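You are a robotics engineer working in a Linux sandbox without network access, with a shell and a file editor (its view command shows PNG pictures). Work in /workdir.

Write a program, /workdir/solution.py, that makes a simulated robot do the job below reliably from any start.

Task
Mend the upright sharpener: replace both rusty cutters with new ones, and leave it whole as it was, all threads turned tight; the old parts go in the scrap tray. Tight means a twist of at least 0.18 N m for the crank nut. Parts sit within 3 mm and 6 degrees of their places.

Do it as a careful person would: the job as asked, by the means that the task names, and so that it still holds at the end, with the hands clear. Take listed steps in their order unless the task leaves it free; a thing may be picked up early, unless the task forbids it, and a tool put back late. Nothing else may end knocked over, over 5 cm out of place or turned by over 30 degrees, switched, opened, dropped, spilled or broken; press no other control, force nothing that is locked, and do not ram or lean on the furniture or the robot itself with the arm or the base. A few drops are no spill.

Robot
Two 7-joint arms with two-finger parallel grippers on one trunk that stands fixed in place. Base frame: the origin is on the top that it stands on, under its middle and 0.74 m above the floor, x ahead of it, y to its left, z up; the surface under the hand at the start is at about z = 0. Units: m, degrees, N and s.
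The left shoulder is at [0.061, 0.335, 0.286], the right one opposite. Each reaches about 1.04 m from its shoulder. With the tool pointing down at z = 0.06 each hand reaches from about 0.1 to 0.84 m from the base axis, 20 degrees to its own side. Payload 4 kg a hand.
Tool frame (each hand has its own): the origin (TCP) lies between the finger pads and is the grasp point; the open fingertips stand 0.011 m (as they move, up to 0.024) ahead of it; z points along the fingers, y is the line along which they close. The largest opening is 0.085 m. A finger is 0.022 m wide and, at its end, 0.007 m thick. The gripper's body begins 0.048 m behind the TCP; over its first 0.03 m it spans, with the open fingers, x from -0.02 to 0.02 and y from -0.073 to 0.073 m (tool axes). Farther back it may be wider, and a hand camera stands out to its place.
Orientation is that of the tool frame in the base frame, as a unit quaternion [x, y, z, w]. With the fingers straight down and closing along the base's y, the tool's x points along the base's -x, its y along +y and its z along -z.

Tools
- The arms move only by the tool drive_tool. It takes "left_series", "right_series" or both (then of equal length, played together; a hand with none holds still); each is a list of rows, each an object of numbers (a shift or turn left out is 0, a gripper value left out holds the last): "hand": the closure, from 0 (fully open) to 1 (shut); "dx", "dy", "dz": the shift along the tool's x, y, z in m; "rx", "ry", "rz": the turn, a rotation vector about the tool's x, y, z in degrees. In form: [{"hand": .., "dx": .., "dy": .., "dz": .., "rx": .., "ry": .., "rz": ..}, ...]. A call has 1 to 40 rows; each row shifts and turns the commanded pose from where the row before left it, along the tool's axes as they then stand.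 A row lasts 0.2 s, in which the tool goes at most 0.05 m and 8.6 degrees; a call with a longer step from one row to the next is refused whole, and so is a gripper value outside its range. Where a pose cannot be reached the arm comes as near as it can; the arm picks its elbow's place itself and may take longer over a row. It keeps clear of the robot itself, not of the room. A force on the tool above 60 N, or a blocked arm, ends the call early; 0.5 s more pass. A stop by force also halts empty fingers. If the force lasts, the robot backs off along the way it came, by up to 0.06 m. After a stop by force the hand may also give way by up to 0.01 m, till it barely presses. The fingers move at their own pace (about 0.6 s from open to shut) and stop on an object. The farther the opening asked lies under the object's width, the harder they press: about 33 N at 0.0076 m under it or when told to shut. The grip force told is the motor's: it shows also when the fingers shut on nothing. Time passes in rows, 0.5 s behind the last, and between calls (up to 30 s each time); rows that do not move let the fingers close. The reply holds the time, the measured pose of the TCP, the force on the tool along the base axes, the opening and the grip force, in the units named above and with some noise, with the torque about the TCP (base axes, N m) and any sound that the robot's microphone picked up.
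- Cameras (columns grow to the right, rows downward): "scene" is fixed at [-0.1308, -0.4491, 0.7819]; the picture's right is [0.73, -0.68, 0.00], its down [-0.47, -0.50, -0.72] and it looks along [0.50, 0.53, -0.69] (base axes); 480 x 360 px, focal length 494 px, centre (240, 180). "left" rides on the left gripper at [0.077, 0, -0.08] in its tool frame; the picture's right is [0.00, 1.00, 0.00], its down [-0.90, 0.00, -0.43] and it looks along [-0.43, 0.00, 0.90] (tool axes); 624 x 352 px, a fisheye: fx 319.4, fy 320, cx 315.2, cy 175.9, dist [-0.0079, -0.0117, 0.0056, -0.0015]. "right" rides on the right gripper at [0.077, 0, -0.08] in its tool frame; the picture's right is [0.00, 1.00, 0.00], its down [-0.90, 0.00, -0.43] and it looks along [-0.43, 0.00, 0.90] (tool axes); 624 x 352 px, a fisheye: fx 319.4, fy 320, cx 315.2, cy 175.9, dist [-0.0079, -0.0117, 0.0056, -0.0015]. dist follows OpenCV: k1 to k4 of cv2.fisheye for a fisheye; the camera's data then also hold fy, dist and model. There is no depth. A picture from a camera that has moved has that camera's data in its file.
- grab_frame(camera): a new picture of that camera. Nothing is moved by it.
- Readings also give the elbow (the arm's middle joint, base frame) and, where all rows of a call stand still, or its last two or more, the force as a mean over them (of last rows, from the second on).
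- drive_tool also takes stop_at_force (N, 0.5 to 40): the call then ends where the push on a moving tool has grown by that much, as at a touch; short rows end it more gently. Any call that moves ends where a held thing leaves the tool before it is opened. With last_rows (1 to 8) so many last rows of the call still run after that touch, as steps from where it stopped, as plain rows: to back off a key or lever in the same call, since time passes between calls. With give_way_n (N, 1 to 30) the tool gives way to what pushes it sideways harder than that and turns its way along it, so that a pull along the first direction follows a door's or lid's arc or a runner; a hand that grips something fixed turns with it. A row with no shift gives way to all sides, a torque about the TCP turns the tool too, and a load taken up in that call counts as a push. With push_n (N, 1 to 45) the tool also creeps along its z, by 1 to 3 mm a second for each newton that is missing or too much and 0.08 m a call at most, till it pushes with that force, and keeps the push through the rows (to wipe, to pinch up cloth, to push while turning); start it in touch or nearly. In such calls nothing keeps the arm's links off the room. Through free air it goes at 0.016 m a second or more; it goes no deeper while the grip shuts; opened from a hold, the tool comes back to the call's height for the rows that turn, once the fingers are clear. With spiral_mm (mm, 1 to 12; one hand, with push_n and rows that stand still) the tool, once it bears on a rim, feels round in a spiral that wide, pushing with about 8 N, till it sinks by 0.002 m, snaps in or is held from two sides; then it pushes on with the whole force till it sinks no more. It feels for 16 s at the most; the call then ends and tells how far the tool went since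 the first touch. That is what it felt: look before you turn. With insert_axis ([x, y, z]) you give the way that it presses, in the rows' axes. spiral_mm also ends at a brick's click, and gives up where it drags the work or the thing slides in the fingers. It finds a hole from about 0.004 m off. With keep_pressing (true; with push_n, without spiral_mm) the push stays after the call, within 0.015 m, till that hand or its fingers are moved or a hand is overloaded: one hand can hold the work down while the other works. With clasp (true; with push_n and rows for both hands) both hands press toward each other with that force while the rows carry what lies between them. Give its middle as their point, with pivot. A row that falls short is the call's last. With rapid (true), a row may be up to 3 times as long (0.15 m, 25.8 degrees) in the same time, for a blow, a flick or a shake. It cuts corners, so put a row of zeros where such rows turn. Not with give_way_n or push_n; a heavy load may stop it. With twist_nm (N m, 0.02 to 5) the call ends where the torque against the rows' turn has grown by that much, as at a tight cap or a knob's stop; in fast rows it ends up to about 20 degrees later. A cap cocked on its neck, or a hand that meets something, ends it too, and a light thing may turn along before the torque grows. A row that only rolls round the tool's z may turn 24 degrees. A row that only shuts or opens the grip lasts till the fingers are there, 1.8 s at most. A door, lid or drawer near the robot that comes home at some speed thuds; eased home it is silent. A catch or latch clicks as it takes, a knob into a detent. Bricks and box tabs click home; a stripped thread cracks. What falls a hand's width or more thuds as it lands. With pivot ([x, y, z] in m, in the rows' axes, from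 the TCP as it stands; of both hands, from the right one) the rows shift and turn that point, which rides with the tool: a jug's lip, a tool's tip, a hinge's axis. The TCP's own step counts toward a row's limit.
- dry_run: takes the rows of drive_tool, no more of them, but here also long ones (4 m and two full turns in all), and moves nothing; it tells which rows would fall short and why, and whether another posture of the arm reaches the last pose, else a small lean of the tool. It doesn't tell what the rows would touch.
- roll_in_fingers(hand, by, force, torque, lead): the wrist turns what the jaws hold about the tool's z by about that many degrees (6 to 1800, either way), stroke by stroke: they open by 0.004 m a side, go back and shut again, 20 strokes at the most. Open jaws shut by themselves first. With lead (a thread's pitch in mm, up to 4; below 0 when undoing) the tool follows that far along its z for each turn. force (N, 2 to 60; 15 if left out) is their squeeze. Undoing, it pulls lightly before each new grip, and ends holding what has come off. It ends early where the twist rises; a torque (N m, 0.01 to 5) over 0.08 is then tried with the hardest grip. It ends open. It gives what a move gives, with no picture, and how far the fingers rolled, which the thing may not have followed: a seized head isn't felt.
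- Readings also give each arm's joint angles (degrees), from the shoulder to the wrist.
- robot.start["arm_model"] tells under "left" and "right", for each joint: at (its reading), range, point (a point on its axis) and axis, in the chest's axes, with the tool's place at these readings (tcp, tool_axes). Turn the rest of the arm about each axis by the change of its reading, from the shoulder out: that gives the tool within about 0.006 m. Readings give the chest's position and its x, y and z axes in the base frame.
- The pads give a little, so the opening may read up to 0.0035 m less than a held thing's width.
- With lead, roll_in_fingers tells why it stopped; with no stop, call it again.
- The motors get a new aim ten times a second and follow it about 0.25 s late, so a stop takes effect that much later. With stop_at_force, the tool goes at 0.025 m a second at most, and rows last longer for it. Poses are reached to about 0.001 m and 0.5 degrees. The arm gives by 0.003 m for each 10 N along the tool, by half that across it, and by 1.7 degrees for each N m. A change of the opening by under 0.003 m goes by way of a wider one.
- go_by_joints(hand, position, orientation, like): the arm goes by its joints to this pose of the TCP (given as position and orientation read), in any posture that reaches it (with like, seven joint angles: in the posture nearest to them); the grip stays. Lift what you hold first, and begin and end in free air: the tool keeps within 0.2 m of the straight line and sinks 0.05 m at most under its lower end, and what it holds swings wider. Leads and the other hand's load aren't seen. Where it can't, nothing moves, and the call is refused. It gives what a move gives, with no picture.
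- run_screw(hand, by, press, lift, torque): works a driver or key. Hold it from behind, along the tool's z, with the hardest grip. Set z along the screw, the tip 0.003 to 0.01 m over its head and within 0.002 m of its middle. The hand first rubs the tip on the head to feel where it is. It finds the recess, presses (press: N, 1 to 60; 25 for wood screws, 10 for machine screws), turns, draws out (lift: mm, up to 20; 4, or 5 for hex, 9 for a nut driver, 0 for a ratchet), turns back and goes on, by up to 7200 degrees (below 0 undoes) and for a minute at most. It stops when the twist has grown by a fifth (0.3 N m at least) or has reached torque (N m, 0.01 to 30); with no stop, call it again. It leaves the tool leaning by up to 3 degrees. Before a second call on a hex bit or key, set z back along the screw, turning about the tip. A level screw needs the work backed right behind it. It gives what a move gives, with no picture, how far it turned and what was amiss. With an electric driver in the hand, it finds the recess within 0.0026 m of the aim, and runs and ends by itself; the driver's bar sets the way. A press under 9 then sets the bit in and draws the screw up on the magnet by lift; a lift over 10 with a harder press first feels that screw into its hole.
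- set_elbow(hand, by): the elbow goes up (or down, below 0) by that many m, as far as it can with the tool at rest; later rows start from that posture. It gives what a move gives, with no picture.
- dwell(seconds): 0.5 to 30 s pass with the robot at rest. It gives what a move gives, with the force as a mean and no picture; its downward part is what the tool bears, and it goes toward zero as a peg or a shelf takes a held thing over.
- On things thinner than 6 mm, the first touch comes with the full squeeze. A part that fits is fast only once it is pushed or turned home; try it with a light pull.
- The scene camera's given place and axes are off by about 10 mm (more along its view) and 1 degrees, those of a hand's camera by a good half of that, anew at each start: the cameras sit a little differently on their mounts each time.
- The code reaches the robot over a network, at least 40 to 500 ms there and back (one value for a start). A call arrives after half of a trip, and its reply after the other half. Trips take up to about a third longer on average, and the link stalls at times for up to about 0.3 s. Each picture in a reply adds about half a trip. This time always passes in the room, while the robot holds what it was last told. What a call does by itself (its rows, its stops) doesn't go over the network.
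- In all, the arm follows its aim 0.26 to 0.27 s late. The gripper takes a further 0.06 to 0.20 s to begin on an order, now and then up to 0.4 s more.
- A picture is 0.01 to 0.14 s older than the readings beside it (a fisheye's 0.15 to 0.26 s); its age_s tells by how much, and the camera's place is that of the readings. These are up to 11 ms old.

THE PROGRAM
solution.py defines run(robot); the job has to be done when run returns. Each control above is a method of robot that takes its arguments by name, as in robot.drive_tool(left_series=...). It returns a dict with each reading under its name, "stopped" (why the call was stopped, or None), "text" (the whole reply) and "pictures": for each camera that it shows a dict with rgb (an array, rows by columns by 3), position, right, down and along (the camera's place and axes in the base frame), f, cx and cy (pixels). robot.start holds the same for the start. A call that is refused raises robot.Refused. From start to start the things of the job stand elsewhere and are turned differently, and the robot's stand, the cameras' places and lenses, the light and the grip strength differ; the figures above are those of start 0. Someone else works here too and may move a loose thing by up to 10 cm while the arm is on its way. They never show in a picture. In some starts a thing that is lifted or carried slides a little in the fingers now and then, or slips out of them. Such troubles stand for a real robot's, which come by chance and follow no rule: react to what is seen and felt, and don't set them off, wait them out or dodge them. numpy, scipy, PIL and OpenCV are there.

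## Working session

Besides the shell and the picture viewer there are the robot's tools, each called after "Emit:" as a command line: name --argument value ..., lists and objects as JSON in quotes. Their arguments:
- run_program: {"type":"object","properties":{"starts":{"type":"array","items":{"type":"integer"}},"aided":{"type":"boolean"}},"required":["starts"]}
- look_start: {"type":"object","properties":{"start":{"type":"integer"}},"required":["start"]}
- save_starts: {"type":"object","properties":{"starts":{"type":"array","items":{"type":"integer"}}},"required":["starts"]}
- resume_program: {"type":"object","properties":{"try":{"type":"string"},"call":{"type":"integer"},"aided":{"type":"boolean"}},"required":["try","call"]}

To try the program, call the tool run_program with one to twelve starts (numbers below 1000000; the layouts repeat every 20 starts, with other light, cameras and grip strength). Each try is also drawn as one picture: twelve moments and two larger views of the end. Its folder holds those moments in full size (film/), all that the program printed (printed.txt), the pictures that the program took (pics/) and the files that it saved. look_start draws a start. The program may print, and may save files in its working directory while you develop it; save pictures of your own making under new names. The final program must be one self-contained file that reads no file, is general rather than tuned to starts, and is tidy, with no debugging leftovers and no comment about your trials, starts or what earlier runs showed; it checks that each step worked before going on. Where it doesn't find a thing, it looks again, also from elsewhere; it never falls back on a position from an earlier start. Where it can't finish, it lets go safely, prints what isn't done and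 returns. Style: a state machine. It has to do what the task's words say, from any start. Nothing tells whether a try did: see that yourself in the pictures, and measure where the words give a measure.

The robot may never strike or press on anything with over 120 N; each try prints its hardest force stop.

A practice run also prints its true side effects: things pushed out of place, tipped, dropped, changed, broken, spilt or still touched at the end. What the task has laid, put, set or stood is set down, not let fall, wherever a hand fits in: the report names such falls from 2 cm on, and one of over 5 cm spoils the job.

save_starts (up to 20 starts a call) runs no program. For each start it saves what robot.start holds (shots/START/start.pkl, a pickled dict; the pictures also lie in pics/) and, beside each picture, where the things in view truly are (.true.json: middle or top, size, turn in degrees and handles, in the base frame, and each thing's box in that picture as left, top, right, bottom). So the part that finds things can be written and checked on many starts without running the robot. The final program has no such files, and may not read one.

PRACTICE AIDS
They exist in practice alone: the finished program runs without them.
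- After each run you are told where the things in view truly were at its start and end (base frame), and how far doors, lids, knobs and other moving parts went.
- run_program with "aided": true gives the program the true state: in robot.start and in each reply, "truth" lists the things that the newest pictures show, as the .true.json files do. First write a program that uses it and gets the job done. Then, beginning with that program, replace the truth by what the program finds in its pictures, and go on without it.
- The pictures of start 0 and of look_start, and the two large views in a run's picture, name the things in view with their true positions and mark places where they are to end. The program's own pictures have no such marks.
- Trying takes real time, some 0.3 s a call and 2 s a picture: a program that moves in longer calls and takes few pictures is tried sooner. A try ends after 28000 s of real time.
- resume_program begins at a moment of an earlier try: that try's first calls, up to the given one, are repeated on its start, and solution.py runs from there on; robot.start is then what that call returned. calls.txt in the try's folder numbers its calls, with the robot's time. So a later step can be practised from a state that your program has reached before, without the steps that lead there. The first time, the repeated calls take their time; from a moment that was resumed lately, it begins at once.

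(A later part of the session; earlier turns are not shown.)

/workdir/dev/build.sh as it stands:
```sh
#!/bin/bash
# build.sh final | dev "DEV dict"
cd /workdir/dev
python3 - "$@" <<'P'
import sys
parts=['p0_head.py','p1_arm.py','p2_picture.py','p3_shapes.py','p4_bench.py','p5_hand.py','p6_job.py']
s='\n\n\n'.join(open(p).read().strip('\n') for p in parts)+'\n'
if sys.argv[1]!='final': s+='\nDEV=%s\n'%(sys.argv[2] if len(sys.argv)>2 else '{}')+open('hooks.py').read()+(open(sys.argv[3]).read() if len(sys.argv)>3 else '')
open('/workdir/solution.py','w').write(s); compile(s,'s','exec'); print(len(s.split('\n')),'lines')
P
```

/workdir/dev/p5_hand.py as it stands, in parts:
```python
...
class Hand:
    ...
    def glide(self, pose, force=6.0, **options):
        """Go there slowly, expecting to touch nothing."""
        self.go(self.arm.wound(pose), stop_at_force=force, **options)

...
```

View /workdir/runs/018_start1/film.png

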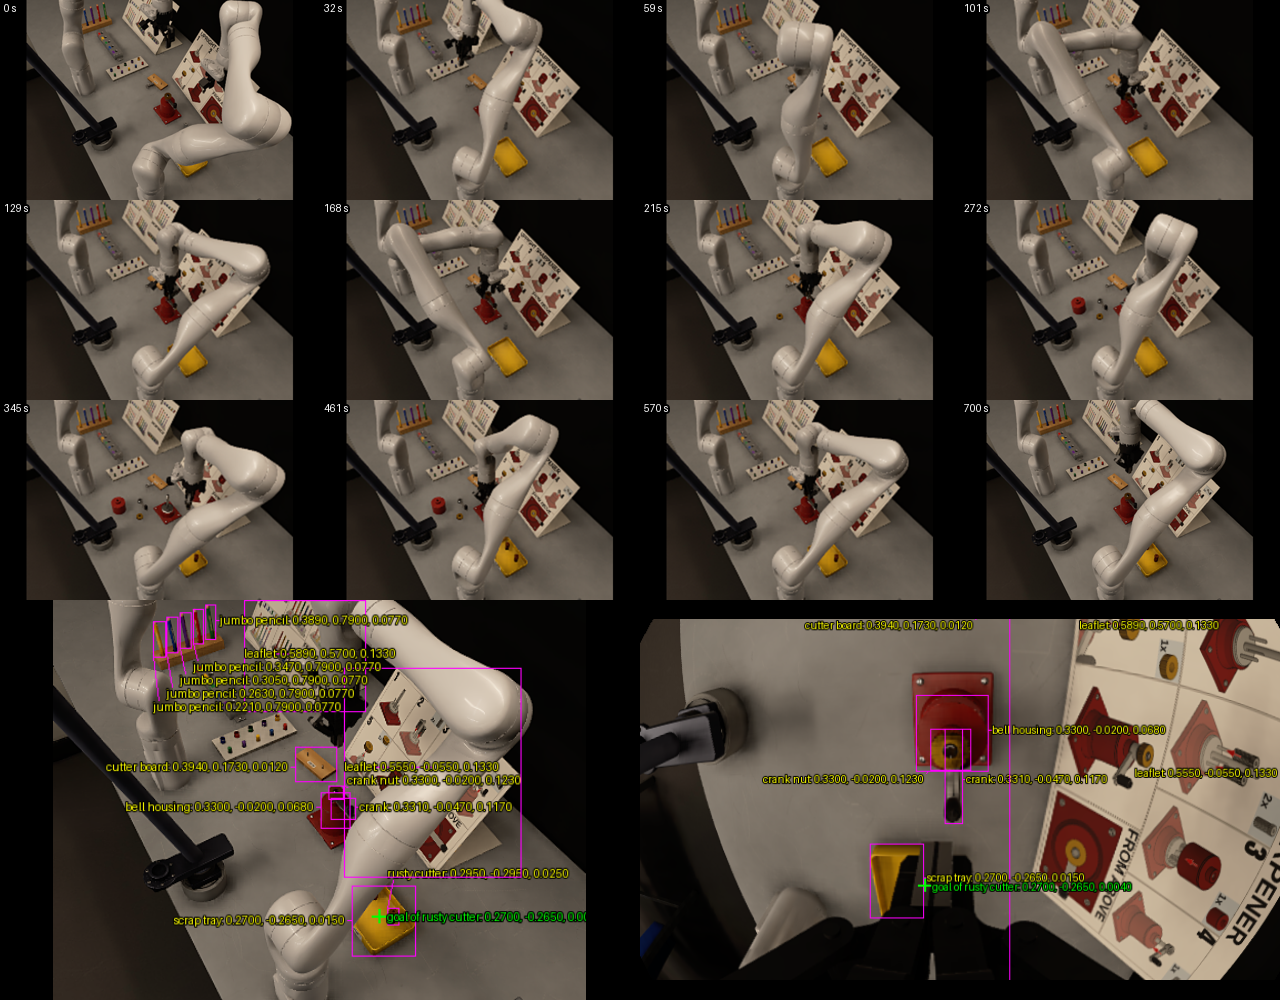

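```bash
cd /workdir/dev
grep -v picture ../runs/018_start1/log.txt | sed 's/ J \[[^]]*\]//; s/stopped in row/@/; s/(right hand): the force on the tool changed by as much as was asked;.*/TOUCH/; s/stop_at_force/saf/' | awk '/> nut_is_fast/{f=1} f' | grep -v ' 1r  \[' | cut -c1-170 | head -210
```

```text
> nut_is_fast
  #84 [174]  2r  [0.3309, -0.0201, 0.153] y4.1 p-0.0 F [0.9, -0.9, -9.6] Tz 0.05 w 0.0308  
  #85 [175]  2r  [0.3308, -0.02, 0.153] y4.1 p-0.0 F [0.3, -1.8, -1.1] Tz 0.02 w 0.0308  
< nut_is_fast 1.0
  #87 [180]  14r  [0.3305, -0.0193, 0.1537] y-266.3 p-0.1 F [0.7, -0.8, -0.2] Tz 0.01 w 0.0463  
  #88 [181]  1r {'saf': 6.0} [0.3301, -0.0194, 0.1523] y-266.0 p-0.3 F [0.7, -0.7, 0.3] Tz 0.0 w 0.0463  
  #90 [186]  14r  [0.3306, -0.0202, 0.1536] y3.9 p0.1 F [0.2, -0.9, -0.8] Tz -0.04 w 0.0306  
> nut_is_fast
  #91 [187]  2r  [0.3304, -0.0195, 0.1558] y4.0 p0.1 F [0.0, -0.8, -1.3] Tz 0.05 w 0.0306  
< nut_is_fast 0.0
> hold crank nut [ 0.3304 -0.0195  0.1378] y4
  load Pose(position=array([0.   , 0.   , 0.018]), yaw=-8.881784197001252e-16, pitch=0.0) 0.0306
  #92 [188]  1r {'saf': 15.0} [0.3306, -0.0198, 0.1678] y4.0 p0.0 F [-0.2, -0.6, -1.8] Tz 0.02 w 0.0306  
> park
> set_down
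  #94 [194]  13r  [0.2036, 0.0252, 0.1758] y-88.5 p-0.2 F [0.4, -0.2, -0.8] Tz 0.0 w 0.0306  
> touch
  #95 [200]  4r {'saf': 5.0} [0.2057, 0.0231, 0.0333] y-88.4 p-0.2 F [0.1, 0.2, -1.5] Tz 0.03 w 0.0306  
  #96 [202]  11r {'saf': 3.0} [0.2037, 0.0232, 0.0259] y-88.4 p-0.2 F [-0.4, -1.2, 1.4] Tz -0.01 w 0.0306 @ 6 TOUCH
< touch 0.0004
> release
  #98 [205]  1r {'saf': 6.0} [0.2033, 0.0231, 0.0653] y-88.4 p-0.2 F [-0.1, 0.0, -0.3] Tz -0.01 w 0.0463  
  fit crank nut 0.69 [0.2041 0.0234 0.0075] y-88.5 shift [ 0.1 -0.6] err [ 0.2 -0.6] 77.0 0
> remove_crank
> unmount crank [ 0.3303 -0.0201  0.109 ] y-88
  #101 [208]  3r  [0.2047, 0.0232, 0.1693] y-88.4 p0.0 F [-0.7, 0.3, 0.1] Tz 0.01 w 0.0463  
  #102 [209]  5r  [0.3314, -0.0205, 0.1692] y-88.9 p-0.1 F [0.9, 0.5, -0.4] Tz 0.03 w 0.0412  
> grasp crank [ 0.3303 -0.0201  0.109 ] y-88
  #103 [212]  2r {'saf': 4.0} [0.3295, -0.0203, 0.128] y-88.9 p-0.1 F [0.4, 1.0, 0.5] Tz 0.0 w 0.0412  
> hold crank [ 0.3303 -0.0201  0.109 ] y-88
  load Pose(position=array([ 0.0006, -0.    ,  0.0186]), yaw=-1.4210854715202004e-14, pitch=0.0) 0.0226
  #105 [215]  1r {'saf': 15.0} [0.3298, -0.0211, 0.1621] y-88.9 p0.2 F [-0.8, 0.5, -0.6] Tz -0.04 w 0.0226  
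> park
> set_down
  #107 [219]  5r  [0.2527, 0.1068, 0.1771] y-88.3 p0.2 F [0.8, -0.6, 0.4] Tz 0.0 w 0.0226  
> touch
  #108 [226]  4r {'saf': 5.0} [0.252, 0.1075, 0.0336] y-88.3 p0.2 F [0.5, 0.2, -0.7] Tz 0.0 w 0.0226  
  #109 [228]  11r {'saf': 3.0} [0.2529, 0.1072, 0.025] y-88.3 p0.2 F [-0.3, 0.0, 1.5] Tz 0.02 w 0.0226 @ 7 TOUCH
< touch -0.0006
> release
  #111 [231]  1r {'saf': 6.0} [0.2519, 0.1074, 0.0656] y-88.3 p0.2 F [-0.1, 0.2, 0.1] Tz -0.02 w 0.0418  
  fit crank 0.64 [0.2535 0.1076 0.007 ] y-89.5 shift [ 1.5 -0.5] err [ 0.5 26.6] -90.0 0
> remove_bell
> unmount bell housing [ 0.3303 -0.0201  0.068 ] y-90
  #114 [233]  3r  [0.2516, 0.1081, 0.1631] y-88.3 p0.2 F [1.0, 0.1, -0.4] Tz 0.0 w 0.0418  
  #115 [235]  5r  [0.3299, -0.018, 0.1602] y-90.2 p-0.2 F [0.9, 0.9, -0.5] Tz 0.0 w 0.0853  
> grasp bell housing [ 0.3303 -0.0201  0.068 ] y-90
  #116 [238]  2r {'saf': 4.0} [0.3293, -0.0181, 0.0944] y-90.3 p-0.3 F [0.3, 0.1, -1.5] Tz -0.01 w 0.0853  
> hold bell housing [ 0.3303 -0.0201  0.068 ] y-90
  load Pose(position=array([-0.0019, -0.    ,  0.0266]), yaw=0.0, pitch=0.0) 0.0661
  #118 [244]  3r {'saf': 15.0} [0.3302, -0.02, 0.1965] y-90.2 p-0.1 F [-0.1, -0.3, -2.4] Tz 0.0 w 0.0661  
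> park
> set_down
  #120 [249]  7r  [0.1426, 0.122, 0.2095] y-88.5 p0.4 F [-0.3, 0.0, -1.1] Tz 0.0 w 0.0661  
> touch
  #121 [255]  4r {'saf': 5.0} [0.1437, 0.1213, 0.0683] y-88.5 p0.2 F [0.1, -0.5, -1.4] Tz -0.01 w 0.0661  
  #122 [257]  11r {'saf': 3.0} [0.1436, 0.1218, 0.061] y-88.5 p0.2 F [-0.1, 0.3, -0.5] Tz -0.02 w 0.0661 @ 7 TOUCH
< touch 0.0004
> release
  #124 [261]  1r {'saf': 6.0} [0.1436, 0.1224, 0.1014] y-88.5 p0.2 F [0.4, 0.0, 0.2] Tz -0.04 w 0.0853  
  fit bell housing 0.54 [0.1446 0.1201 0.034 ] y-88.5 shift [0.6 0.1] err [0.6 0.1] -88.0 0
> scrap_cutters
> unmount rusty cutter [ 0.3303 -0.0376  0.061 ] y-90
  #127 [263]  2r  [0.1434, 0.1235, 0.1618] y-88.5 p0.4 F [0.0, -0.2, 0.6] Tz 0.02 w 0.0853  
  #128 [268]  24r  [0.3314, -0.0439, 0.1633] y89.5 p-21.8 F [-0.5, -0.3, -0.3] Tz 0.03 w 0.0344  
> grasp rusty cutter [ 0.3303 -0.0376  0.061 ] y-90
  #129 [272]  2r {'saf': 4.0} [0.331, -0.0426, 0.0879] y89.7 p-21.8 F [-0.2, 0.6, 0.1] Tz -0.02 w 0.0344  
> hold rusty cutter [ 0.3303 -0.0376  0.061 ] y-90
  load Pose(position=array([0.005 , 0.    , 0.0267]), yaw=-179.99999999999994, pitch=-22.0) 0.0172
  #131 [278]  3r {'saf': 15.0} [0.3313, -0.0429, 0.1863] y89.6 p-21.7 F [0.6, -0.3, -0.3] Tz 0.02 w 0.0172  
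> scrap
  #133 [281]  9r  [0.3008, -0.2992, 0.1965] y-209.7 p-22.1 F [0.1, 0.9, -0.6] Tz -0.01 w 0.0172  
  fit scrap tray 0.77 [ 0.2717 -0.2662  0.014 ] y89.6 shift [ 0.1 -0.4] err [ 1.6 -1.2] -90.0 0
> set_down
  #136 [283]  2r  [0.3009, -0.2989, 0.1965] y-209.8 p-22.1 F [-0.1, 0.5, -0.9] Tz 0.01 w 0.0172  
> touch
  #137 [290]  4r {'saf': 5.0} [0.3007, -0.2987, 0.0588] y-209.8 p-22.1 F [0.3, -0.4, -0.6] Tz 0.0 w 0.0172  
  #138 [291]  10r {'saf': 3.0} [0.2999, -0.2977, 0.0517] y-209.9 p-22.2 F [-0.3, -0.7, -0.6] Tz -0.01 w 0.0172 @ 5 TOUCH
< touch 0.0
> release
  #140 [294]  1r {'saf': 6.0} [0.2997, -0.2969, 0.0933] y-209.7 p-22.0 F [0.6, -0.4, 0.5] Tz 0.0 w 0.0333  
> unmount rusty cutter [ 0.3304 -0.0026  0.061 ] y-90
  #141 [296]  3r  [0.3002, -0.2967, 0.1736] y-209.8 p-21.8 F [0.1, 0.7, -0.3] Tz -0.03 w 0.0333  
  #142 [300]  16r  [0.3294, 0.001, 0.174] y-90.6 p-21.8 F [0.8, 0.2, 0.1] Tz -0.02 w 0.0333  
> grasp rusty cutter [ 0.3304 -0.0026  0.061 ] y-90
  #143 [304]  3r {'saf': 4.0} [0.3323, 0.0017, 0.0886] y-90.3 p-21.8 F [-0.4, -0.2, 0.5] Tz 0.0 w 0.0333  
> hold rusty cutter [ 0.3304 -0.0026  0.061 ] y-90
  load Pose(position=array([-0.0054, -0.    ,  0.028 ]), yaw=0.0, pitch=-22.0) 0.017
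  #145 [309]  3r {'saf': 15.0} [0.3312, 0.0025, 0.1858] y-90.2 p-21.6 F [0.4, -0.3, -0.6] Tz 0.03 w 0.017  
> scrap
  #147 [313]  13r  [0.2999, -0.231, 0.1989] y-180.1 p-22.1 F [-0.3, -0.7, -0.4] Tz -0.01 w 0.017  
  fit scrap tray 0.81 [ 0.2718 -0.2658  0.014 ] y90.1 shift [0.1 0.4] err [ 1.8 -0.8] -90.0 0
> set_down
  #150 [316]  2r  [0.2999, -0.2308, 0.1989] y-180.0 p-22.1 F [0.3, -0.5, -1.1] Tz 0.0 w 0.017  
> touch
  #151 [322]  4r {'saf': 5.0} [0.3003, -0.2304, 0.0599] y-180.0 p-21.7 F [-0.2, -0.4, 0.2] Tz -0.01 w 0.017  
  #152 [324]  10r {'saf': 3.0} [0.3018, -0.2304, 0.053] y-180.0 p-22.1 F [-0.1, -0.2, 0.3] Tz 0.0 w 0.017 @ 6 TOUCH
< touch 0.0
> release
  #154 [327]  1r {'saf': 6.0} [0.3012, -0.229, 0.0927] y-180.0 p-22.0 F [-0.1, -0.2, -0.2] Tz -0.02 w 0.0335  
> fit_cutters
> mount new cutter [ 0.3303 -0.0376  0.061 ] y-90
> fetch new cutter [ 0.3303 -0.0376  0.061 ] y-90
> pick new cutter [ 0.3529 -0.1397  0.021 ] y0
> close_in new cutter [ 0.3529 -0.1397  0.021 ] y0
  #155 [328]  3r  [0.3, -0.2297, 0.1762] y-180.0 p-21.9 F [0.4, 0.6, 0.4] Tz -0.05 w 0.0335  
  #156 [333]  19r  [0.354, -0.1411, 0.1715] y-45.0 p-0.1 F [0.2, 0.0, -0.3] Tz -0.02 w 0.0335  
  fit new cutter 0.69 [ 0.353 -0.139  0.021] y0.0 shift [0.1 0.7] err [1. 0.] 73.0 0
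  #159 [338]  3r {'saf': 6.0} [0.3532, -0.1394, 0.0887] y-45.0 p0.0 F [0.1, -0.7, 0.2] Tz 0.0 w 0.0335  
  fit new cutter 0.62 [ 0.3532 -0.1396  0.021 ] y0.0 shift [ 0.1 -0.7] err [ 1.2 -0.6] 73.0 0
> grasp new cutter [ 0.3532 -0.1396  0.021 ] y0
  #162 [341]  1r {'saf': 4.0} [0.3535, -0.1379, 0.0501] y-45.2 p0.0 F [0.4, 0.6, -0.3] Tz 0.01 w 0.0335  
> hold new cutter [ 0.3532 -0.1396  0.021 ] y0
  load Pose(position=array([-0.0006,  0.0006,  0.0291]), yaw=-45.0, pitch=0) 0.0181
  #164 [343]  1r {'saf': 15.0} [0.3538, -0.1393, 0.0713] y-45.0 p0.0 F [0.1, -0.7, 0.1] Tz -0.02 w 0.0181  
> mounting_yaw new cutter [ 0.3303 -0.0376  0.061 ] y-90
< mounting_yaw -45.1895
< fetch -45.1895
  #165 [345]  4r  [0.3533, -0.1398, 0.2012] y-45.3 p0.0 F [0.4, 0.7, -0.7] Tz 0.02 w 0.0181  
  #166 [347]  7r  [0.33, -0.0378, 0.2005] y-90.2 p-0.2 F [0.0, 0.1, -0.1] Tz -0.04 w 0.0181  
  #167 [350]  2r {'saf': 6.0} [0.3308, -0.0372, 0.1317] y-90.2 p-0.1 F [-0.4, 1.3, -0.7] Tz -0.04 w 0.0181  
> touch
  #168 [352]  1r {'saf': 5.0} [0.3306, -0.038, 0.0955] y-90.2 p-0.1 F [-2.8, 1.5, 0.2] Tz -0.02 w 0.0181  
  #169 [354]  9r {'saf': 3.0} [0.3305, -0.0379, 0.0901] y-90.2 p-0.1 F [-0.6, 0.3, 1.2] Tz 0.03 w 0.0181 @ 5 TOUCH
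< touch 0.0
> release
  #171 [357]  1r {'saf': 6.0} [0.3295, -0.037, 0.1311] y-90.2 p-0.1 F [0.0, -0.8, -0.4] Tz 0.01 w 0.0341  
> mount new cutter [ 0.3304 -0.0026  0.061 ] y-90
> fetch new cutter [ 0.3304 -0.0026  0.061 ] y-90
> stand_up new cutter [0.3447 0.1727 0.0087] y-7 L
> close_in new cutter [0.3447 0.1727 0.0087] y-7 L
  #172 [358]  2r  [0.33, -0.0387, 0.1707] y-90.2 p0.1 F [1.2, 0.0, -0.1] Tz 0.02 w 0.0341  
  #173 [361]  14r  [0.3367, 0.1733, 0.1704] y-187.6 p0.3 F [0.6, 0.0, 0.5] Tz 0.0 w 0.0341  
  fit new cutter 0.73 [0.344  0.1728 0.0087] y-3.5 shift [-0.6  0.2] err [-1.   0.8] 86.0 89
  #176 [367]  3r {'saf': 6.0} [0.3344, 0.1737, 0.0646] y-184.0 p0.2 F [-0.2, 0.5, -0.3] Tz 0.02 w 0.0341  
  fit new cutter 0.69 [0.3439 0.1722 0.0087] y-4.0 shift [-0.1 -0.7] err [-1.1  0.2] 86.0 89
  slant -1 0.04
  slant 1 0.41
> grasp new cutter [0.3439 0.1722 0.0087] y176 L
  #179 [369]  1r {'saf': 6.0} [0.3363, 0.1726, 0.0646] y-184.0 p0.2 F [0.3, 0.1, 0.0] Tz -0.01 w 0.0341  
  #180 [371]  1r {'saf': 4.0} [0.3372, 0.1733, 0.0255] y-184.0 p0.2 F [0.9, 0.5, 0.0] Tz -0.01 w 0.0341  
> hold new cutter [0.3439 0.1722 0.0087] y176 L
  load Pose(position=array([0.0067, 0.    , 0.018 ]), yaw=-360, pitch=0) 0.0184
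  #182 [374]  1r {'saf': 15.0} [0.3375, 0.1726, 0.0469] y-184.0 p-0.2 F [-0.4, 0.1, -1.6] Tz -0.03 w 0.0184  
> park
> set_down
  #183 [378]  5r  [0.3389, 0.1699, 0.2364] y-184.0 p-0.4 F [0.9, -0.4, -1.3] Tz 0.01 w 0.0184  
  #184 [382]  17r  [0.5429, -0.3915, 0.1747] y-88.5 p0.5 F [-0.8, -0.4, -0.2] Tz -0.02 w 0.0184  
> touch
  #185 [388]  4r {'saf': 5.0} [0.5464, -0.3915, 0.0303] y-88.5 p0.2 F [-0.2, -0.4, -0.1] Tz -0.02 w 0.0184  
  #186 [389]  10r {'saf': 3.0} [0.5445, -0.3907, 0.0266] y-88.5 p0.2 F [0.2, -0.1, 0.6] Tz 0.0 w 0.0184 @ 4 TOUCH
< touch -0.0001
> release
  #188 [393]  1r {'saf': 6.0} [0.5436, -0.3906, 0.0676] y-88.5 p0.3 F [-0.1, -1.1, 0.5] Tz 0.03 w 0.0345  
  fit new cutter 0.64 [ 0.5462 -0.3801  0.0087] y-88.5 shift [6.1 3.9] err [2.1 1.9] -180.0 89
> stand_up new cutter [ 0.5462 -0.3801  0.0087] y-88 L
> close_in new cutter [ 0.5462 -0.3801  0.0087] y-88 L
  #191 [395]  3r  [0.5422, -0.3923, 0.1727] y-88.1 p0.1 F [0.3, 0.1, -0.7] Tz 0.0 w 0.0345  
  #192 [396]  2r  [0.5447, -0.3819, 0.1713] y-88.1 p-0.2 F [-0.5, -0.2, 0.8] Tz 0.04 w 0.0345  
  fit new cutter 0.65 [ 0.5458 -0.3816  0.0087] y-90.0 shift [-0.3 -1.5] err [1.8 0.4] -180.0 89
  #195 [402]  3r {'saf': 6.0} [0.5458, -0.3831, 0.0658] y-89.7 p-0.2 F [-1.1, -0.3, 0.0] Tz -0.01 w 0.0345  
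  fit new cutter 0.56 [ 0.5461 -0.3791  0.0087] y-88.0 shift [0.3 2.5] err [2.1 2.9] -180.0 89
  slant -1 0.26
  slant 1 0.02
  #198 [405]  3r  [0.5451, -0.3823, 0.176] y-90.1 p0.2 F [0.2, -0.5, -0.2] Tz 0.01 w 0.0345  
  #199 [407]  8r  [0.5456, -0.3953, 0.1731] y-87.9 p54.8 F [0.0, 0.5, 0.3] Tz -0.01 w 0.0345  
> grasp new cutter [ 0.5461 -0.3791  0.0087] y-88 L
  #200 [413]  4r {'saf': 4.0} [0.5453, -0.3952, 0.0265] y-87.8 p55.1 F [-0.8, 0.5, -0.9] Tz -0.05 w 0.0345  
> hold new cutter [ 0.5461 -0.3791  0.0087] y-88 L
  load Pose(position=array([0.0162, 0.    , 0.0182]), yaw=0, pitch=55.0) 0.0173
  #202 [416]  1r {'saf': 15.0} [0.5457, -0.3952, 0.0465] y-87.9 p55.0 F [0.3, -0.8, -0.8] Tz -0.01 w 0.0173  
> park
> set_down
  #203 [420]  4r  [0.5457, -0.3928, 0.1769] y-87.9 p54.7 F [1.0, -0.2, -0.7] Tz 0.01 w 0.0173  
  #204 [426]  25r  [0.2107, -0.0532, 0.1871] y-68.6 p-35.2 F [0.6, 0.1, -0.7] Tz -0.03 w 0.0173  
> touch
  #205 [432]  4r {'saf': 5.0} [0.21, -0.0536, 0.0448] y-68.6 p-35.2 F [-0.1, 0.0, -0.1] Tz 0.0 w 0.0173  
  #206 [434]  10r {'saf': 3.0} [0.2099, -0.0532, 0.0344] y-68.6 p-35.2 F [0.4, 0.1, 0.6] Tz -0.06 w 0.0173 @ 7 TOUCH
< touch -0.0028
> release
  #208 [437]  1r {'saf': 6.0} [0.2084, -0.0534, 0.0753] y-68.7 p-35.2 F [0.0, 0.3, 0.5] Tz -0.01 w 0.0344  
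> pick new cutter [ 0.216 -0.072  0.021] y-68
> close_in new cutter [ 0.216 -0.072  0.021] y-68
  #209 [439]  3r  [0.2103, -0.0532, 0.1738] y-68.6 p-34.7 F [0.7, 0.6, 0.3] Tz 0.01 w 0.0344  
  #210 [440]  6r  [0.2161, -0.0717, 0.1713] y-68.2 p0.1 F [0.9, 0.5, -0.1] Tz -0.03 w 0.0344  
  fit new cutter 0.71 [ 0.2178 -0.0703  0.021 ] y-68.5 shift [1.8 1.6] err [ 0.8 -0.3] 167.0 0
  #213 [445]  3r {'saf': 6.0} [0.2187, -0.0705, 0.088] y-68.1 p0.1 F [-0.2, -0.4, -0.4] Tz 0.01 w 0.0344  
  fit new cutter 0.71 [ 0.218  -0.0712  0.021 ] y-68.5 shift [ 0.2 -0.9] err [ 1.  -1.2] 167.0 0
> grasp new cutter [ 0.218  -0.0712  0.021 ] y-68
  #216 [448]  1r {'saf': 4.0} [0.2179, -0.0719, 0.0488] y-68.2 p0.1 F [-0.5, 0.3, 0.3] Tz 0.01 w 0.0344  
> hold new cutter [ 0.218  -0.0712  0.021 ] y-68
  load Pose(position=array([0.0006, 0.    , 0.0278]), yaw=1.4210854715202004e-14, pitch=0) 0.018
  #218 [451]  1r {'saf': 15.0} [0.2198, -0.0708, 0.0707] y-68.7 p0.1 F [0.4, -0.4, -0.7] Tz 0.04 w 0.018  
> mounting_yaw new cutter [ 0.3304 -0.0026  0.061 ] y-90
< mounting_yaw -90.1895
< fetch -90.1895
  #219 [452]  4r  [0.219, -0.0713, 0.1986] y-68.7 p0.1 F [0.6, -1.2, -0.9] Tz 0.0 w 0.018  
  #220 [454]  5r  [0.3292, -0.0025, 0.2001] y-90.2 p-0.2 F [0.4, 1.0, -0.5] Tz 0.03 w 0.018  
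  #221 [457]  2r {'saf': 6.0} [0.3279, -0.0025, 0.1324] y-90.2 p-0.2 F [-0.3, -0.5, -1.3] Tz -0.03 w 0.018  
> touch
  #222 [459]  1r {'saf': 5.0} [0.3304, -0.0037, 0.0938] y-90.2 p-0.1 F [-1.1, -2.2, 1.0] Tz 0.01 w 0.018  
  #223 [461]  9r {'saf': 3.0} [0.3304, -0.0038, 0.0889] y-90.2 p-0.0 F [-0.3, -2.8, 1.8] Tz 0.01 w 0.018 @ 4 TOUCH
< touch 0.0001
> release
  #225 [464]  1r {'saf': 6.0} [0.3317, -0.0027, 0.1286] y-90.2 p-0.0 F [-0.7, 0.5, 0.3] Tz 0.02 w 0.0339  
> fit_bell
> mount bell housing [ 0.3303 -0.0201  0.068 ] y-90
> fetch bell housing [ 0.3303 -0.0201  0.068 ] y-90
> pick bell housing [0.1446 0.1201 0.034 ] y-88
> close_in bell housing [0.1446 0.1201 0.034 ] y-88
```

```bash
cd /workdir/dev; cat > lg.sh <<'E'
#!/bin/bash
# lg.sh RUN_startS 'from pattern' N
grep -v picture /workdir/runs/$1/log.txt | sed 's/ J \[[^]]*\]//; s/stopped in row/@/; s/(right hand): the force on the tool changed by as much as was asked;.*/TOUCH/; s/(right hand): the torque grew by the amount asked;.*/TWIST/; s/stop_at_force/saf/' | awk "/$2/{f=1} f" | cut -c1-${4:-170} | head -$3
E
chmod +x lg.sh; ./lg.sh 018_start1 '> fit_nut' 120; for s in 0 12; do ./lg.sh 018_start$s '> tighten' 9; done; grep -h 'spiral' ../runs/018*/log.txt | cut -c1-250
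```

```text
> fit_nut
> mount crank nut [ 0.3303 -0.0201  0.1345] y-90
> fetch crank nut [ 0.3303 -0.0201  0.1345] y-90
> pick crank nut [0.2041 0.0234 0.0075] y-88
> close_in crank nut [0.2041 0.0234 0.0075] y-88
  #260 [524]  1r  [0.3307, -0.0188, 0.1699] y-88.6 p0.2 F [0.5, -0.2, -0.3] Tz -0.02 w 0.0419  
  #261 [526]  5r  [0.2041, 0.0235, 0.1698] y-88.5 p-0.2 F [0.2, 0.4, 0.1] Tz -0.03 w 0.0459  
  #262 [526]  1r  [0.2042, 0.0234, 0.1697] y-88.5 p-0.2 F [0.1, 0.5, 0.7] Tz 0.01 w 0.0459  
  fit crank nut 0.74 [0.2046 0.0242 0.0075] y-88.5 shift [0.4 0.8] err [0.6 0.2] 77.0 0
  #264 [531]  3r {'saf': 6.0} [0.2058, 0.0225, 0.0632] y-88.5 p-0.2 F [-0.3, 0.1, -0.3] Tz 0.01 w 0.0459  
  #265 [532]  1r  [0.2058, 0.0225, 0.0633] y-88.5 p-0.2 F [0.2, -0.3, -0.2] Tz 0.03 w 0.0459  
  fit crank nut 0.88 [0.2044 0.0233 0.0075] y-88.5 shift [-0.2 -0.9] err [ 0.4 -0.7] 77.0 0
> grasp crank nut [0.2044 0.0233 0.0075] y-88
  #267 [534]  1r {'saf': 4.0} [0.2049, 0.0225, 0.0232] y-88.5 p-0.3 F [-0.3, -0.8, 0.5] Tz -0.02 w 0.0459  
  #268 [536]  1r  [0.2052, 0.0228, 0.0234] y-88.2 p0.2 F [-1.4, 0.5, -0.5] Tz 0.04 w 0.031  
> hold crank nut [0.2044 0.0233 0.0075] y-88
  load Pose(position=array([ 0.0005, -0.    ,  0.0159]), yaw=0.0, pitch=0) 0.031
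  #269 [538]  1r {'saf': 15.0} [0.2047, 0.0234, 0.0452] y-88.2 p0.2 F [0.6, 0.1, -1.4] Tz 0.01 w 0.031  
> mounting_yaw crank nut [ 0.3303 -0.0201  0.1345] y-90
< mounting_yaw -90.1895
< fetch -90.1895
  #270 [539]  4r  [0.2039, 0.0237, 0.1749] y-88.2 p0.1 F [0.1, 0.1, -2.2] Tz -0.02 w 0.031  
  #271 [541]  5r  [0.3289, -0.0187, 0.1749] y-90.2 p-0.1 F [-0.2, 0.5, -0.7] Tz -0.02 w 0.031  
  #272 [541]  1r {'saf': 6.0} [0.3284, -0.0192, 0.1699] y-90.2 p0.0 F [1.1, 0.1, 0.4] Tz -0.01 w 0.031  
> touch
  #273 [542]  1r {'saf': 5.0} [0.3289, -0.0208, 0.1563] y-90.2 p-0.1 F [-0.3, 0.3, -0.9] Tz 0.02 w 0.031  
  #274 [544]  9r {'saf': 3.0} [0.33, -0.0212, 0.15] y-90.2 p-0.1 F [-1.0, -0.2, -0.2] Tz 0.0 w 0.031 @ 5 TOUCH
< touch -0.0004
> release
  #275 [545]  1r  [0.3307, -0.021, 0.1502] y-90.2 p-0.1 F [-1.0, -0.2, 0.4] Tz 0.0 w 0.046  
  #276 [548]  1r {'saf': 6.0} [0.3318, -0.0193, 0.1925] y-90.2 p0.3 F [1.0, -0.5, 0.1] Tz 0.02 w 0.046  
> feel_top
  #277 [549]  2r  [0.33, -0.0213, 0.1788] y-90.1 p-0.2 F [-0.1, 0.7, -0.5] Tz 0.02 w 0.0  
> touch
  #278 [550]  1r {'saf': 5.0} [0.3295, -0.0222, 0.1743] y-90.1 p-0.3 F [-0.5, -0.6, -0.4] Tz 0.02 w 0.0  
  #279 [552]  12r {'saf': 3.0} [0.3301, -0.021, 0.1654] y-90.1 p-0.2 F [0.6, 0.1, 1.1] Tz 0.03 w 0.0 @ 7 TOUCH
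< touch 0.0084
  #280 [553]  1r  [0.3305, -0.0209, 0.1789] y-90.2 p0.2 F [-0.5, 0.2, 1.1] Tz -0.01 w 0.0  
< feel_top 0.1394
> round_the_nut
  #281 [556]  13r  [0.3304, -0.0205, 0.17] y4.0 p-0.0 F [-0.9, 0.8, 0.3] Tz 0.0 w 0.046  
  #282 [557]  1r {'saf': 6.0} [0.3306, -0.0214, 0.1487] y3.9 p-0.1 F [-0.6, 0.0, 0.0] Tz 0.0 w 0.046  
> run_down
  #283 [559]  1r  [0.3305, -0.02, 0.1497] y4.0 p-0.1 F [-1.6, 3.4, -0.5] Tz 0.0 w 0.0315  
  #284 [563]  14r {'twist_nm': 0.12} [0.3298, -0.0198, 0.1485] y-266.2 p-0.1 F [0.7, -1.3, 0.3] Tz -0.03 w 0.0315  
  #285 [564]  1r  [0.3298, -0.0198, 0.1485] y-266.2 p-0.1 F [0.0, -0.2, -0.3] Tz 0.04 w 0.0463  
  #286 [568]  14r  [0.3298, -0.0209, 0.148] y4.0 p-0.2 F [-0.6, -0.4, 0.0] Tz -0.01 w 0.0463  
  #287 [569]  1r {'saf': 6.0} [0.3295, -0.0194, 0.1494] y4.0 p-0.3 F [0.5, 0.6, 0.2] Tz 0.0 w 0.0463  
  #288 [570]  1r  [0.3296, -0.0199, 0.1494] y3.9 p-0.3 F [0.2, -2.5, 0.4] Tz 0.01 w 0.0308  
  #289 [574]  14r {'twist_nm': 0.12} [0.3299, -0.0202, 0.1481] y-266.5 p0.0 F [-3.5, -7.0, 0.1] Tz 0.02 w 0.0308  
  #290 [576]  1r  [0.33, -0.02, 0.1484] y-266.6 p-0.1 F [0.1, -0.7, 0.2] Tz -0.02 w 0.0459  
  #291 [580]  14r  [0.3295, -0.0186, 0.1477] y4.2 p0.1 F [-0.4, 0.1, -0.5] Tz 0.01 w 0.0459  
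  #292 [581]  1r {'saf': 6.0} [0.33, -0.0192, 0.1476] y4.0 p-0.0 F [-0.6, -0.3, -1.1] Tz -0.02 w 0.0459  
  #293 [582]  1r  [0.3304, -0.0201, 0.1478] y3.9 p-0.0 F [2.0, -0.9, 0.0] Tz 0.03 w 0.0306  
  #294 [586]  14r {'twist_nm': 0.12} [0.33, -0.0197, 0.1463] y-266.3 p-0.2 F [-4.2, -3.7, -0.6] Tz 0.01 w 0.0306  
  #295 [588]  1r  [0.3301, -0.0196, 0.1463] y-266.8 p-0.4 F [0.3, 0.1, -0.1] Tz 0.02 w 0.046  
  #296 [592]  14r  [0.3309, -0.0205, 0.1468] y4.1 p0.1 F [0.1, -0.1, -0.2] Tz -0.02 w 0.046  
  #297 [593]  1r  [0.3307, -0.0202, 0.1464] y4.0 p0.1 F [0.5, -0.5, 0.2] Tz -0.02 w 0.0313  
  #298 [597]  14r {'twist_nm': 0.12} [0.3299, -0.0197, 0.1451] y-266.2 p-0.3 F [-2.9, -2.2, -0.2] Tz 0.02 w 0.031  
  #299 [598]  1r  [0.3302, -0.0195, 0.1454] y-266.1 p-0.4 F [-0.4, -0.9, -0.7] Tz 0.02 w 0.0459  
  #300 [602]  14r  [0.3309, -0.0202, 0.1445] y4.0 p0.1 F [-0.4, -0.2, 0.3] Tz 0.0 w 0.0459  
  #301 [603]  1r  [0.33, -0.02, 0.1453] y4.0 p-0.0 F [0.9, -2.1, 0.5] Tz -0.02 w 0.0307  
  #302 [607]  14r {'twist_nm': 0.12} [0.33, -0.0201, 0.1439] y-266.4 p-0.3 F [-2.8, -3.4, -0.3] Tz 0.01 w 0.0307  
  #303 [609]  1r  [0.3301, -0.0199, 0.1441] y-266.3 p-0.4 F [-0.1, -0.7, -0.9] Tz 0.02 w 0.0462  
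  #304 [613]  14r  [0.3302, -0.0205, 0.144] y4.5 p-0.3 F [-0.8, 0.7, 0.4] Tz 0.01 w 0.0462  
  #305 [614]  1r  [0.33, -0.0202, 0.1435] y4.0 p-0.3 F [0.8, 0.5, 0.3] Tz -0.01 w 0.0308  
  #306 [622]  40r {'twist_nm': 0.12} [0.3299, -0.0199, 0.1425] y-196.1 p-0.1 F [-1.7, -2.7, 0.6] Tz 0.02 w 0.0308  
  #307 [623]  1r  [0.3305, -0.019, 0.1437] y-196.1 p-0.1 F [0.4, 0.0, 0.2] Tz 0.03 w 0.046  
  #308 [627]  10r  [0.3297, -0.0195, 0.1431] y4.4 p-0.1 F [0.4, 0.6, 0.7] Tz 0.03 w 0.046  
  #309 [628]  1r  [0.3297, -0.0201, 0.1441] y4.2 p-0.0 F [-2.2, -0.1, 0.9] Tz 0.01 w 0.0316  
  #310 [637]  40r {'twist_nm': 0.12} [0.3303, -0.0201, 0.1428] y-195.7 p0.0 F [0.1, -2.6, 0.5] Tz -0.02 w 0.0316  
  #311 [638]  1r  [0.3302, -0.0195, 0.1436] y-195.9 p0.0 F [0.0, -0.5, -0.2] Tz -0.03 w 0.0455  
  #312 [641]  10r  [0.3314, -0.0191, 0.1442] y4.4 p0.1 F [0.2, 1.0, 0.7] Tz -0.01 w 0.0455  
  #313 [643]  1r  [0.3303, -0.0201, 0.1438] y3.9 p-0.2 F [0.8, 0.1, -0.7] Tz -0.04 w 0.0319  
  #314 [651]  40r {'twist_nm': 0.12} [0.3295, -0.0199, 0.1431] y-196.0 p-0.1 F [-1.6, -2.7, -0.7] Tz 0.01 w 0.0319  
  #315 [652]  1r  [0.3301, -0.0188, 0.1439] y-196.0 p-0.1 F [-0.4, 0.4, 0.0] Tz 0.01 w 0.046  
  #316 [656]  10r  [0.3306, -0.0197, 0.1439] y4.2 p0.1 F [0.5, 0.6, -0.3] Tz 0.02 w 0.046  
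  #317 [657]  1r {'saf': 6.0} [0.3307, -0.0196, 0.143] y4.0 p-0.0 F [0.6, 0.0, 0.3] Tz -0.02 w 0.046  
  #318 [658]  1r  [0.3306, -0.0198, 0.1431] y3.9 p-0.3 F [-0.2, -1.6, 0.6] Tz -0.03 w 0.0309  
  #319 [666]  40r {'twist_nm': 0.12} [0.3293, -0.0199, 0.142] y-196.0 p-0.1 F [-4.2, -2.3, -0.2] Tz -0.01 w 0.0309  
  #320 [668]  1r  [0.3294, -0.0198, 0.1421] y-196.1 p-0.1 F [0.2, -0.7, 0.5] Tz -0.05 w 0.0464  
  #321 [671]  10r  [0.3299, -0.0196, 0.1426] y4.2 p-0.2 F [-0.4, 0.5, -0.3] Tz -0.01 w 0.0464  
  #322 [672]  1r  [0.3301, -0.0201, 0.1435] y4.2 p-0.2 F [-2.3, -2.6, -0.2] Tz -0.03 w 0.0316  
  #323 [674]  40r {'twist_nm': 0.12} [0.3301, -0.0202, 0.1434] y-12.7 p-0.2 F [-0.7, 0.0, 0.7] Tz -0.06 w 0.0316 @ 5 TWIST
  #324 [675]  1r  [0.3301, -0.0202, 0.1434] y-12.6 p-0.2 F [0.1, 0.3, 0.4] Tz 0.04 w 0.0457  
  #325 [676]  1r  [0.3302, -0.02, 0.1439] y4.6 p-0.0 F [0.5, -0.5, -0.3] Tz 0.04 w 0.0457  
  #326 [677]  1r {'saf': 6.0} [0.3304, -0.0198, 0.1411] y4.4 p-0.0 F [-0.3, 0.8, -0.6] Tz 0.01 w 0.0457  
> tighten
  #327 [678]  1r  [0.3304, -0.02, 0.1411] y4.4 p-0.0 F [0.1, -0.4, 1.1] Tz 0.0 w 0.0315  
  #328 [685]  40r {'twist_nm': 0.26} [0.33, -0.0203, 0.1405] y-11.3 p0.1 F [-0.7, 0.1, 0.0] Tz -0.09 w 0.0308 @ 17 TWIST
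  #329 [686]  1r  [0.3301, -0.0203, 0.1405] y-11.3 p0.1 F [-0.5, 0.7, -0.1] Tz 0.02 w 0.0466  
  #330 [688]  1r  [0.3301, -0.0203, 0.1405] y-11.4 p0.1 F [-0.5, 0.4, -0.5] Tz 0.03 w 0.0307  
  #331 [689]  40r {'twist_nm': 0.26} [0.3301, -0.0203, 0.1404] y-12.0 p0.1 F [-0.9, -1.5, 0.9] Tz -0.25 w 0.0307 @ 3 TWIST
  #332 [690]  1r  [0.3301, -0.0203, 0.1405] y-12.0 p0.1 F [0.3, -0.2, 0.2] Tz -0.03 w 0.0464  
> inspect
> feel_top
  #333 [691]  1r  [0.3299, -0.0203, 0.1716] y-12.0 p0.1 F [0.6, 0.4, 0.3] Tz 0.04 w 0.0464  
  #334 [694]  11r  [0.33, -0.0202, 0.1797] y-89.8 p0.0 F [0.5, -0.4, 0.4] Tz -0.05 w 0.0001  
> touch
  #335 [694]  1r {'saf': 5.0} [0.3297, -0.02, 0.1752] y-89.7 p0.0 F [0.2, 0.4, -0.5] Tz -0.04 w 0.0001  
  #336 [697]  12r {'saf': 3.0} [0.3304, -0.0199, 0.1569] y-90.2 p0.0 F [0.5, -0.8, 0.3] Tz -0.03 w 0.0001 @ 11 TOUCH
< touch -0.0001
  #337 [698]  1r  [0.3293, -0.0198, 0.1792] y-90.2 p0.1 F [0.4, 0.0, 0.1] Tz 0.01 w 0.0001  
< feel_top 0.1309
  #338 [700]  5r  [0.3289, -0.0203, 0.2999] y-90.2 p0.1 F [-0.4, 0.0, 0.0] Tz -0.03 w 0.0001  
> tighten
  #289 [728]  1r  [0.3296, -0.02, 0.1406] y4.2 p-0.1 F [0.2, 0.3, 0.3] Tz -0.01 w 0.0316  
  #290 [736]  40r {'twist_nm': 0.26} [0.3298, -0.0201, 0.1399] y-11.9 p0.1 F [-1.1, -0.9, 0.4] Tz -0.18 w 0.0307 @ 18 TWIST
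  #291 [737]  1r  [0.3298, -0.0201, 0.1399] y-11.6 p-0.0 F [1.0, 0.4, -0.1] Tz 0.01 w 0.0461  
  #292 [739]  1r  [0.3298, -0.0201, 0.1399] y-11.6 p-0.0 F [0.0, -0.2, 0.3] Tz -0.01 w 0.0308  
  #293 [740]  40r {'twist_nm': 0.26} [0.3297, -0.0201, 0.1399] y-12.3 p0.0 F [-0.1, 0.2, -0.6] Tz -0.22 w 0.0308 @ 3 TWIST
  #294 [742]  1r  [0.3298, -0.0201, 0.1399] y-12.2 p-0.0 F [0.0, -0.3, -0.6] Tz -0.02 w 0.0458  
> inspect
> feel_top
> tighten
  #346 [709]  1r  [0.3292, 0.0298, 0.1405] y8.9 p0.1 F [-0.6, 1.5, -0.4] Tz 0.03 w 0.032  
  #347 [717]  40r {'twist_nm': 0.26} [0.3282, 0.0304, 0.1399] y-11.8 p0.1 F [-1.7, 1.1, 0.0] Tz 0.02 w 0.0309 @ 22 TWIST
  #348 [718]  1r  [0.3283, 0.0304, 0.1399] y-11.8 p0.1 F [-0.1, 0.3, 0.0] Tz 0.04 w 0.0459  
  #349 [720]  1r  [0.3283, 0.0304, 0.1399] y-11.8 p0.1 F [0.0, 0.9, -0.9] Tz 0.01 w 0.0309  
  #350 [721]  40r {'twist_nm': 0.26} [0.3282, 0.0305, 0.1399] y-12.6 p0.1 F [-1.2, -0.2, 1.2] Tz -0.23 w 0.0309 @ 3 TWIST
  #351 [722]  1r  [0.3282, 0.0305, 0.1399] y-11.9 p0.1 F [-0.1, -0.2, 0.7] Tz -0.01 w 0.046  
> inspect
> feel_top
  #184 [448]  2r {'push_n': 8, 'spiral_mm': 5} [0.3302, -0.0045, 0.0884] y-89.8 p0.6 F [0.3, 0.0, 1.1] Tz -0.03 w 0.0181 J [18, 43, -50, 108, 43, 49, 1] stopped in row 2 (right hand): it sank and bears again, or is held from two sides; the commanded 
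  #202 [491]  2r {'push_n': 8, 'spiral_mm': 5} [0.3296, -0.0203, 0.0945] y-90.3 p0.4 F [-0.4, -0.3, 0.0] Tz 0.02 w 0.0658 J [17, 40, -48, 110, 40, 48, 3] stopped in row 2 (right hand): it sank and bears again, or is held from two sides; the commanded
  #220 [525]  2r {'push_n': 8, 'spiral_mm': 5} [0.33, -0.0199, 0.1278] y-89.1 p0.1 F [-0.5, -1.5, 0.5] Tz -0.03 w 0.0227 J [15, 37, -51, 108, 37, 53, 7] stopped in row 2 (right hand): it sank and bears again, or is held from two sides; the commanded 
  #238 [573]  2r {'push_n': 8, 'spiral_mm': 5} [0.3299, -0.0198, 0.1501] y-89.7 p0.6 F [2.6, 2.4, 5.9] Tz -0.03 w 0.0312 J [14, 35, -52, 106, 33, 55, 10]  the right tool went since the first touch: [0.0, 0.0, -0.0014]
  #240 [494]  2r {'push_n': 8, 'spiral_mm': 5} [0.3302, -0.0195, 0.0961] y-90.3 p-0.6 F [0.6, -0.5, 0.2] Tz -0.03 w 0.0659 J [19, 39, -45, 109, 37, 48, 6] stopped in row 2 (right hand): it sank and bears again, or is held from two sides; the commande
  #242 [478]  2r {'push_n': 8, 'spiral_mm': 5} [0.3297, 0.0457, 0.09] y-90.0 p0.6 F [-0.4, 0.1, 1.1] Tz 0.0 w 0.0177 J [20, 51, -58, 100, 50, 58, -7] stopped in row 2 (right hand): it sank and bears again, or is held from two sides; the commanded pos
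  #259 [510]  2r {'push_n': 8, 'spiral_mm': 5} [0.3299, 0.0302, 0.0951] y-90.0 p0.2 F [-0.5, -0.3, 0.3] Tz 0.02 w 0.066 J [18, 49, -57, 102, 48, 58, -5] stopped in row 2 (right hand): it sank and bears again, or is held from two sides; the commanded 
  #277 [543]  2r {'push_n': 8, 'spiral_mm': 5} [0.3297, 0.028, 0.126] y-89.0 p1.0 F [-0.6, -0.1, 0.5] Tz 0.01 w 0.023 J [17, 45, -59, 101, 44, 59, -1] stopped in row 2 (right hand): it sank and bears again, or is held from two sides; the commanded po
```

```bash
cd /workdir/dev; sed -n '100,104p' ../runs/018_start1/calls.txt | cut -c1-400; ls ../runs/018_start1 | grep -v '^v_'; du -sh ../runs/018_start1; grep -h -A3 'stopped in row 10 (right hand): the force' ../runs/018_start1/*.txt | head -3 | cut -c1-600
```

```text
100 206.1 s grab_frame
101 207.5 s drive_tool
102 209.2 s drive_tool
103 211.5 s drive_tool
104 212.7 s drive_tool
calls.txt
film
film.png
k_013.pkl
log.txt
pics
printed.txt
solution.py
34M	../runs/018_start1
  #45 [76]  12r {'stop_at_force': 3.0} [0.3298, -0.0204, 0.157] y-90.2 p0.0 F [-0.1, -0.5, 1.2] Tz 0.0 w 0.0 J [28, 27, -29, 106, 17, 51, 25] stopped in row 10 (right hand): the force on the tool changed by as much as was asked; the commanded pose now  
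< touch 0.002
  #46 [77]  1r  [0.3317, -0.0207, 0.1777] y-90.2 p-0.0 F [-0.2, -0.4, 0.4] Tz 0.01 w 0.0 J [27, 26, -30, 103, 15, 55, 27]  
```

```bash
cd /workdir/dev; ./lg.sh 018_start12 '> scrap_cutters' 62 200| grep -v ' 1r  \['
```

```text
> scrap_cutters
> unmount rusty cutter [0.3289 0.0123 0.061 ] y-90
  #125 [258]  2r  [0.11, 0.1185, 0.1617] y-89.0 p-0.2 F [-0.1, 0.2, 0.4] Tz 0.02 w 0.0852  
  #126 [261]  8r  [0.331, 0.006, 0.1651] y-90.0 p22.0 F [0.1, 0.1, -0.5] Tz 0.01 w 0.0343  
> grasp rusty cutter [0.3289 0.0123 0.061 ] y-90
  #127 [264]  2r {'saf': 4.0} [0.3297, 0.0063, 0.0898] y-90.0 p21.9 F [0.0, 0.1, 0.3] Tz 0.01 w 0.0343  
> hold rusty cutter [0.3289 0.0123 0.061 ] y-90
  load Pose(position=array([0.006 , 0.    , 0.0287]), yaw=0.0, pitch=22.0) 0.0176
  #129 [270]  3r {'saf': 15.0} [0.3295, 0.0075, 0.186] y-90.0 p21.9 F [-0.6, -0.4, -0.9] Tz 0.04 w 0.0176  
> scrap
! TROUBLE in scrap there is no room for the rusty cutter
! TROUBLE in scrap_cutters there is no room for the rusty cutter
> recover
> let_go
  #130 [272]  1r {'saf': 20.0} [0.3282, 0.0071, 0.2086] y-90.0 p21.9 F [-0.5, 0.4, -1.1] Tz 0.0 w 0.0176  
> park
> set_down
  #131 [276]  8r  [0.1665, 0.1986, 0.1983] y-108.7 p21.8 F [-0.1, -0.1, -0.4] Tz -0.02 w 0.0176  
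> touch
  #132 [282]  4r {'saf': 5.0} [0.1678, 0.1999, 0.0547] y-108.7 p21.7 F [0.2, -0.4, -1.6] Tz 0.0 w 0.0176  
  #133 [284]  10r {'saf': 3.0} [0.1657, 0.1987, 0.0497] y-109.5 p22.0 F [1.3, -0.1, 0.9] Tz 0.01 w 0.0176 @ 6 TOUCH
< touch -0.0
> release
  #135 [287]  1r {'saf': 6.0} [0.1657, 0.1957, 0.0884] y-109.0 p22.0 F [-0.6, 0.1, -0.1] Tz 0.01 w 0.0336  
  fit rusty cutter 0.82 [0.167  0.2033 0.021 ] y-109.0 shift [-1.  -0.7] err [-1.  -0.7] -110.0 0
  #139 [293]  3r {'saf': 20.0} [0.1651, 0.1964, 0.1819] y-109.4 p22.1 F [-0.3, -0.5, -0.4] Tz 0.0 w 0.0336  
> survey
  #140 [297]  17r  [0.3962, -0.3592, 0.2836] y-50.2 p-0.1 F [-0.3, 0.5, -0.5] Tz 0.03 w 0.0  
  #143 [302]  16r  [0.3965, -0.2791, 0.2821] y-170.2 p-0.0 F [0.5, -0.2, 0.3] Tz 0.02 w 0.0  
  #146 [305]  7r  [0.3573, -0.0569, 0.2627] y-180.1 p0.1 F [0.0, 0.7, 0.0] Tz -0.02 w 0.0  
  #149 [309]  8r  [0.3376, 0.1826, 0.2613] y-180.0 p0.1 F [0.4, -0.2, -0.5] Tz 0.01 w 0.0  
  #152 [312]  6r  [0.2471, 0.211, 0.2625] y-140.4 p0.1 F [0.0, 0.2, -0.3] Tz -0.03 w 0.0  
  #155 [317]  19r  [0.2562, 0.1422, 0.2515] y-0.2 p14.9 F [-1.4, -0.6, -0.2] Tz 0.0 w 0.0  
  #158 [320]  6r  [0.2969, -0.0472, 0.2511] y-10.2 p15.0 F [0.6, 0.2, -0.5] Tz -0.01 w 0.0  
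  #161 [324]  8r  [0.3165, -0.2596, 0.242] y-60.1 p20.1 F [0.2, -0.4, 0.4] Tz -0.01 w 0.0  
> views_of
  #164 [327]  9r  [0.3293, 0.032, 0.1755] y-16.3 p-0.2 F [0.1, 0.2, 0.6] Tz -0.02 w 0.0454  
  #167 [331]  11r  [0.3286, 0.0311, 0.1765] y-96.6 p0.0 F [-0.6, 0.2, -0.3] Tz -0.02 w 0.0454  
  #170 [335]  11r  [0.3287, 0.0314, 0.1764] y-176.6 p-0.0 F [-0.2, -0.1, -0.1] Tz 0.02 w 0.0454  
  #173 [339]  11r  [0.3286, 0.0313, 0.1771] y-256.4 p-0.1 F [0.5, -0.1, 0.0] Tz -0.06 w 0.0454  
  #176 [344]  17r  [0.2934, -0.0105, 0.175] y-130.2 p15.2 F [0.6, 0.4, 0.5] Tz -0.01 w 0.0454  
> take_stock
  stock 
     sharpener [0.3289 0.0298 0.    ] y-90  1.00 
     rusty cutter [0.3289 0.0473 0.061 ] y-90  1.00 
```

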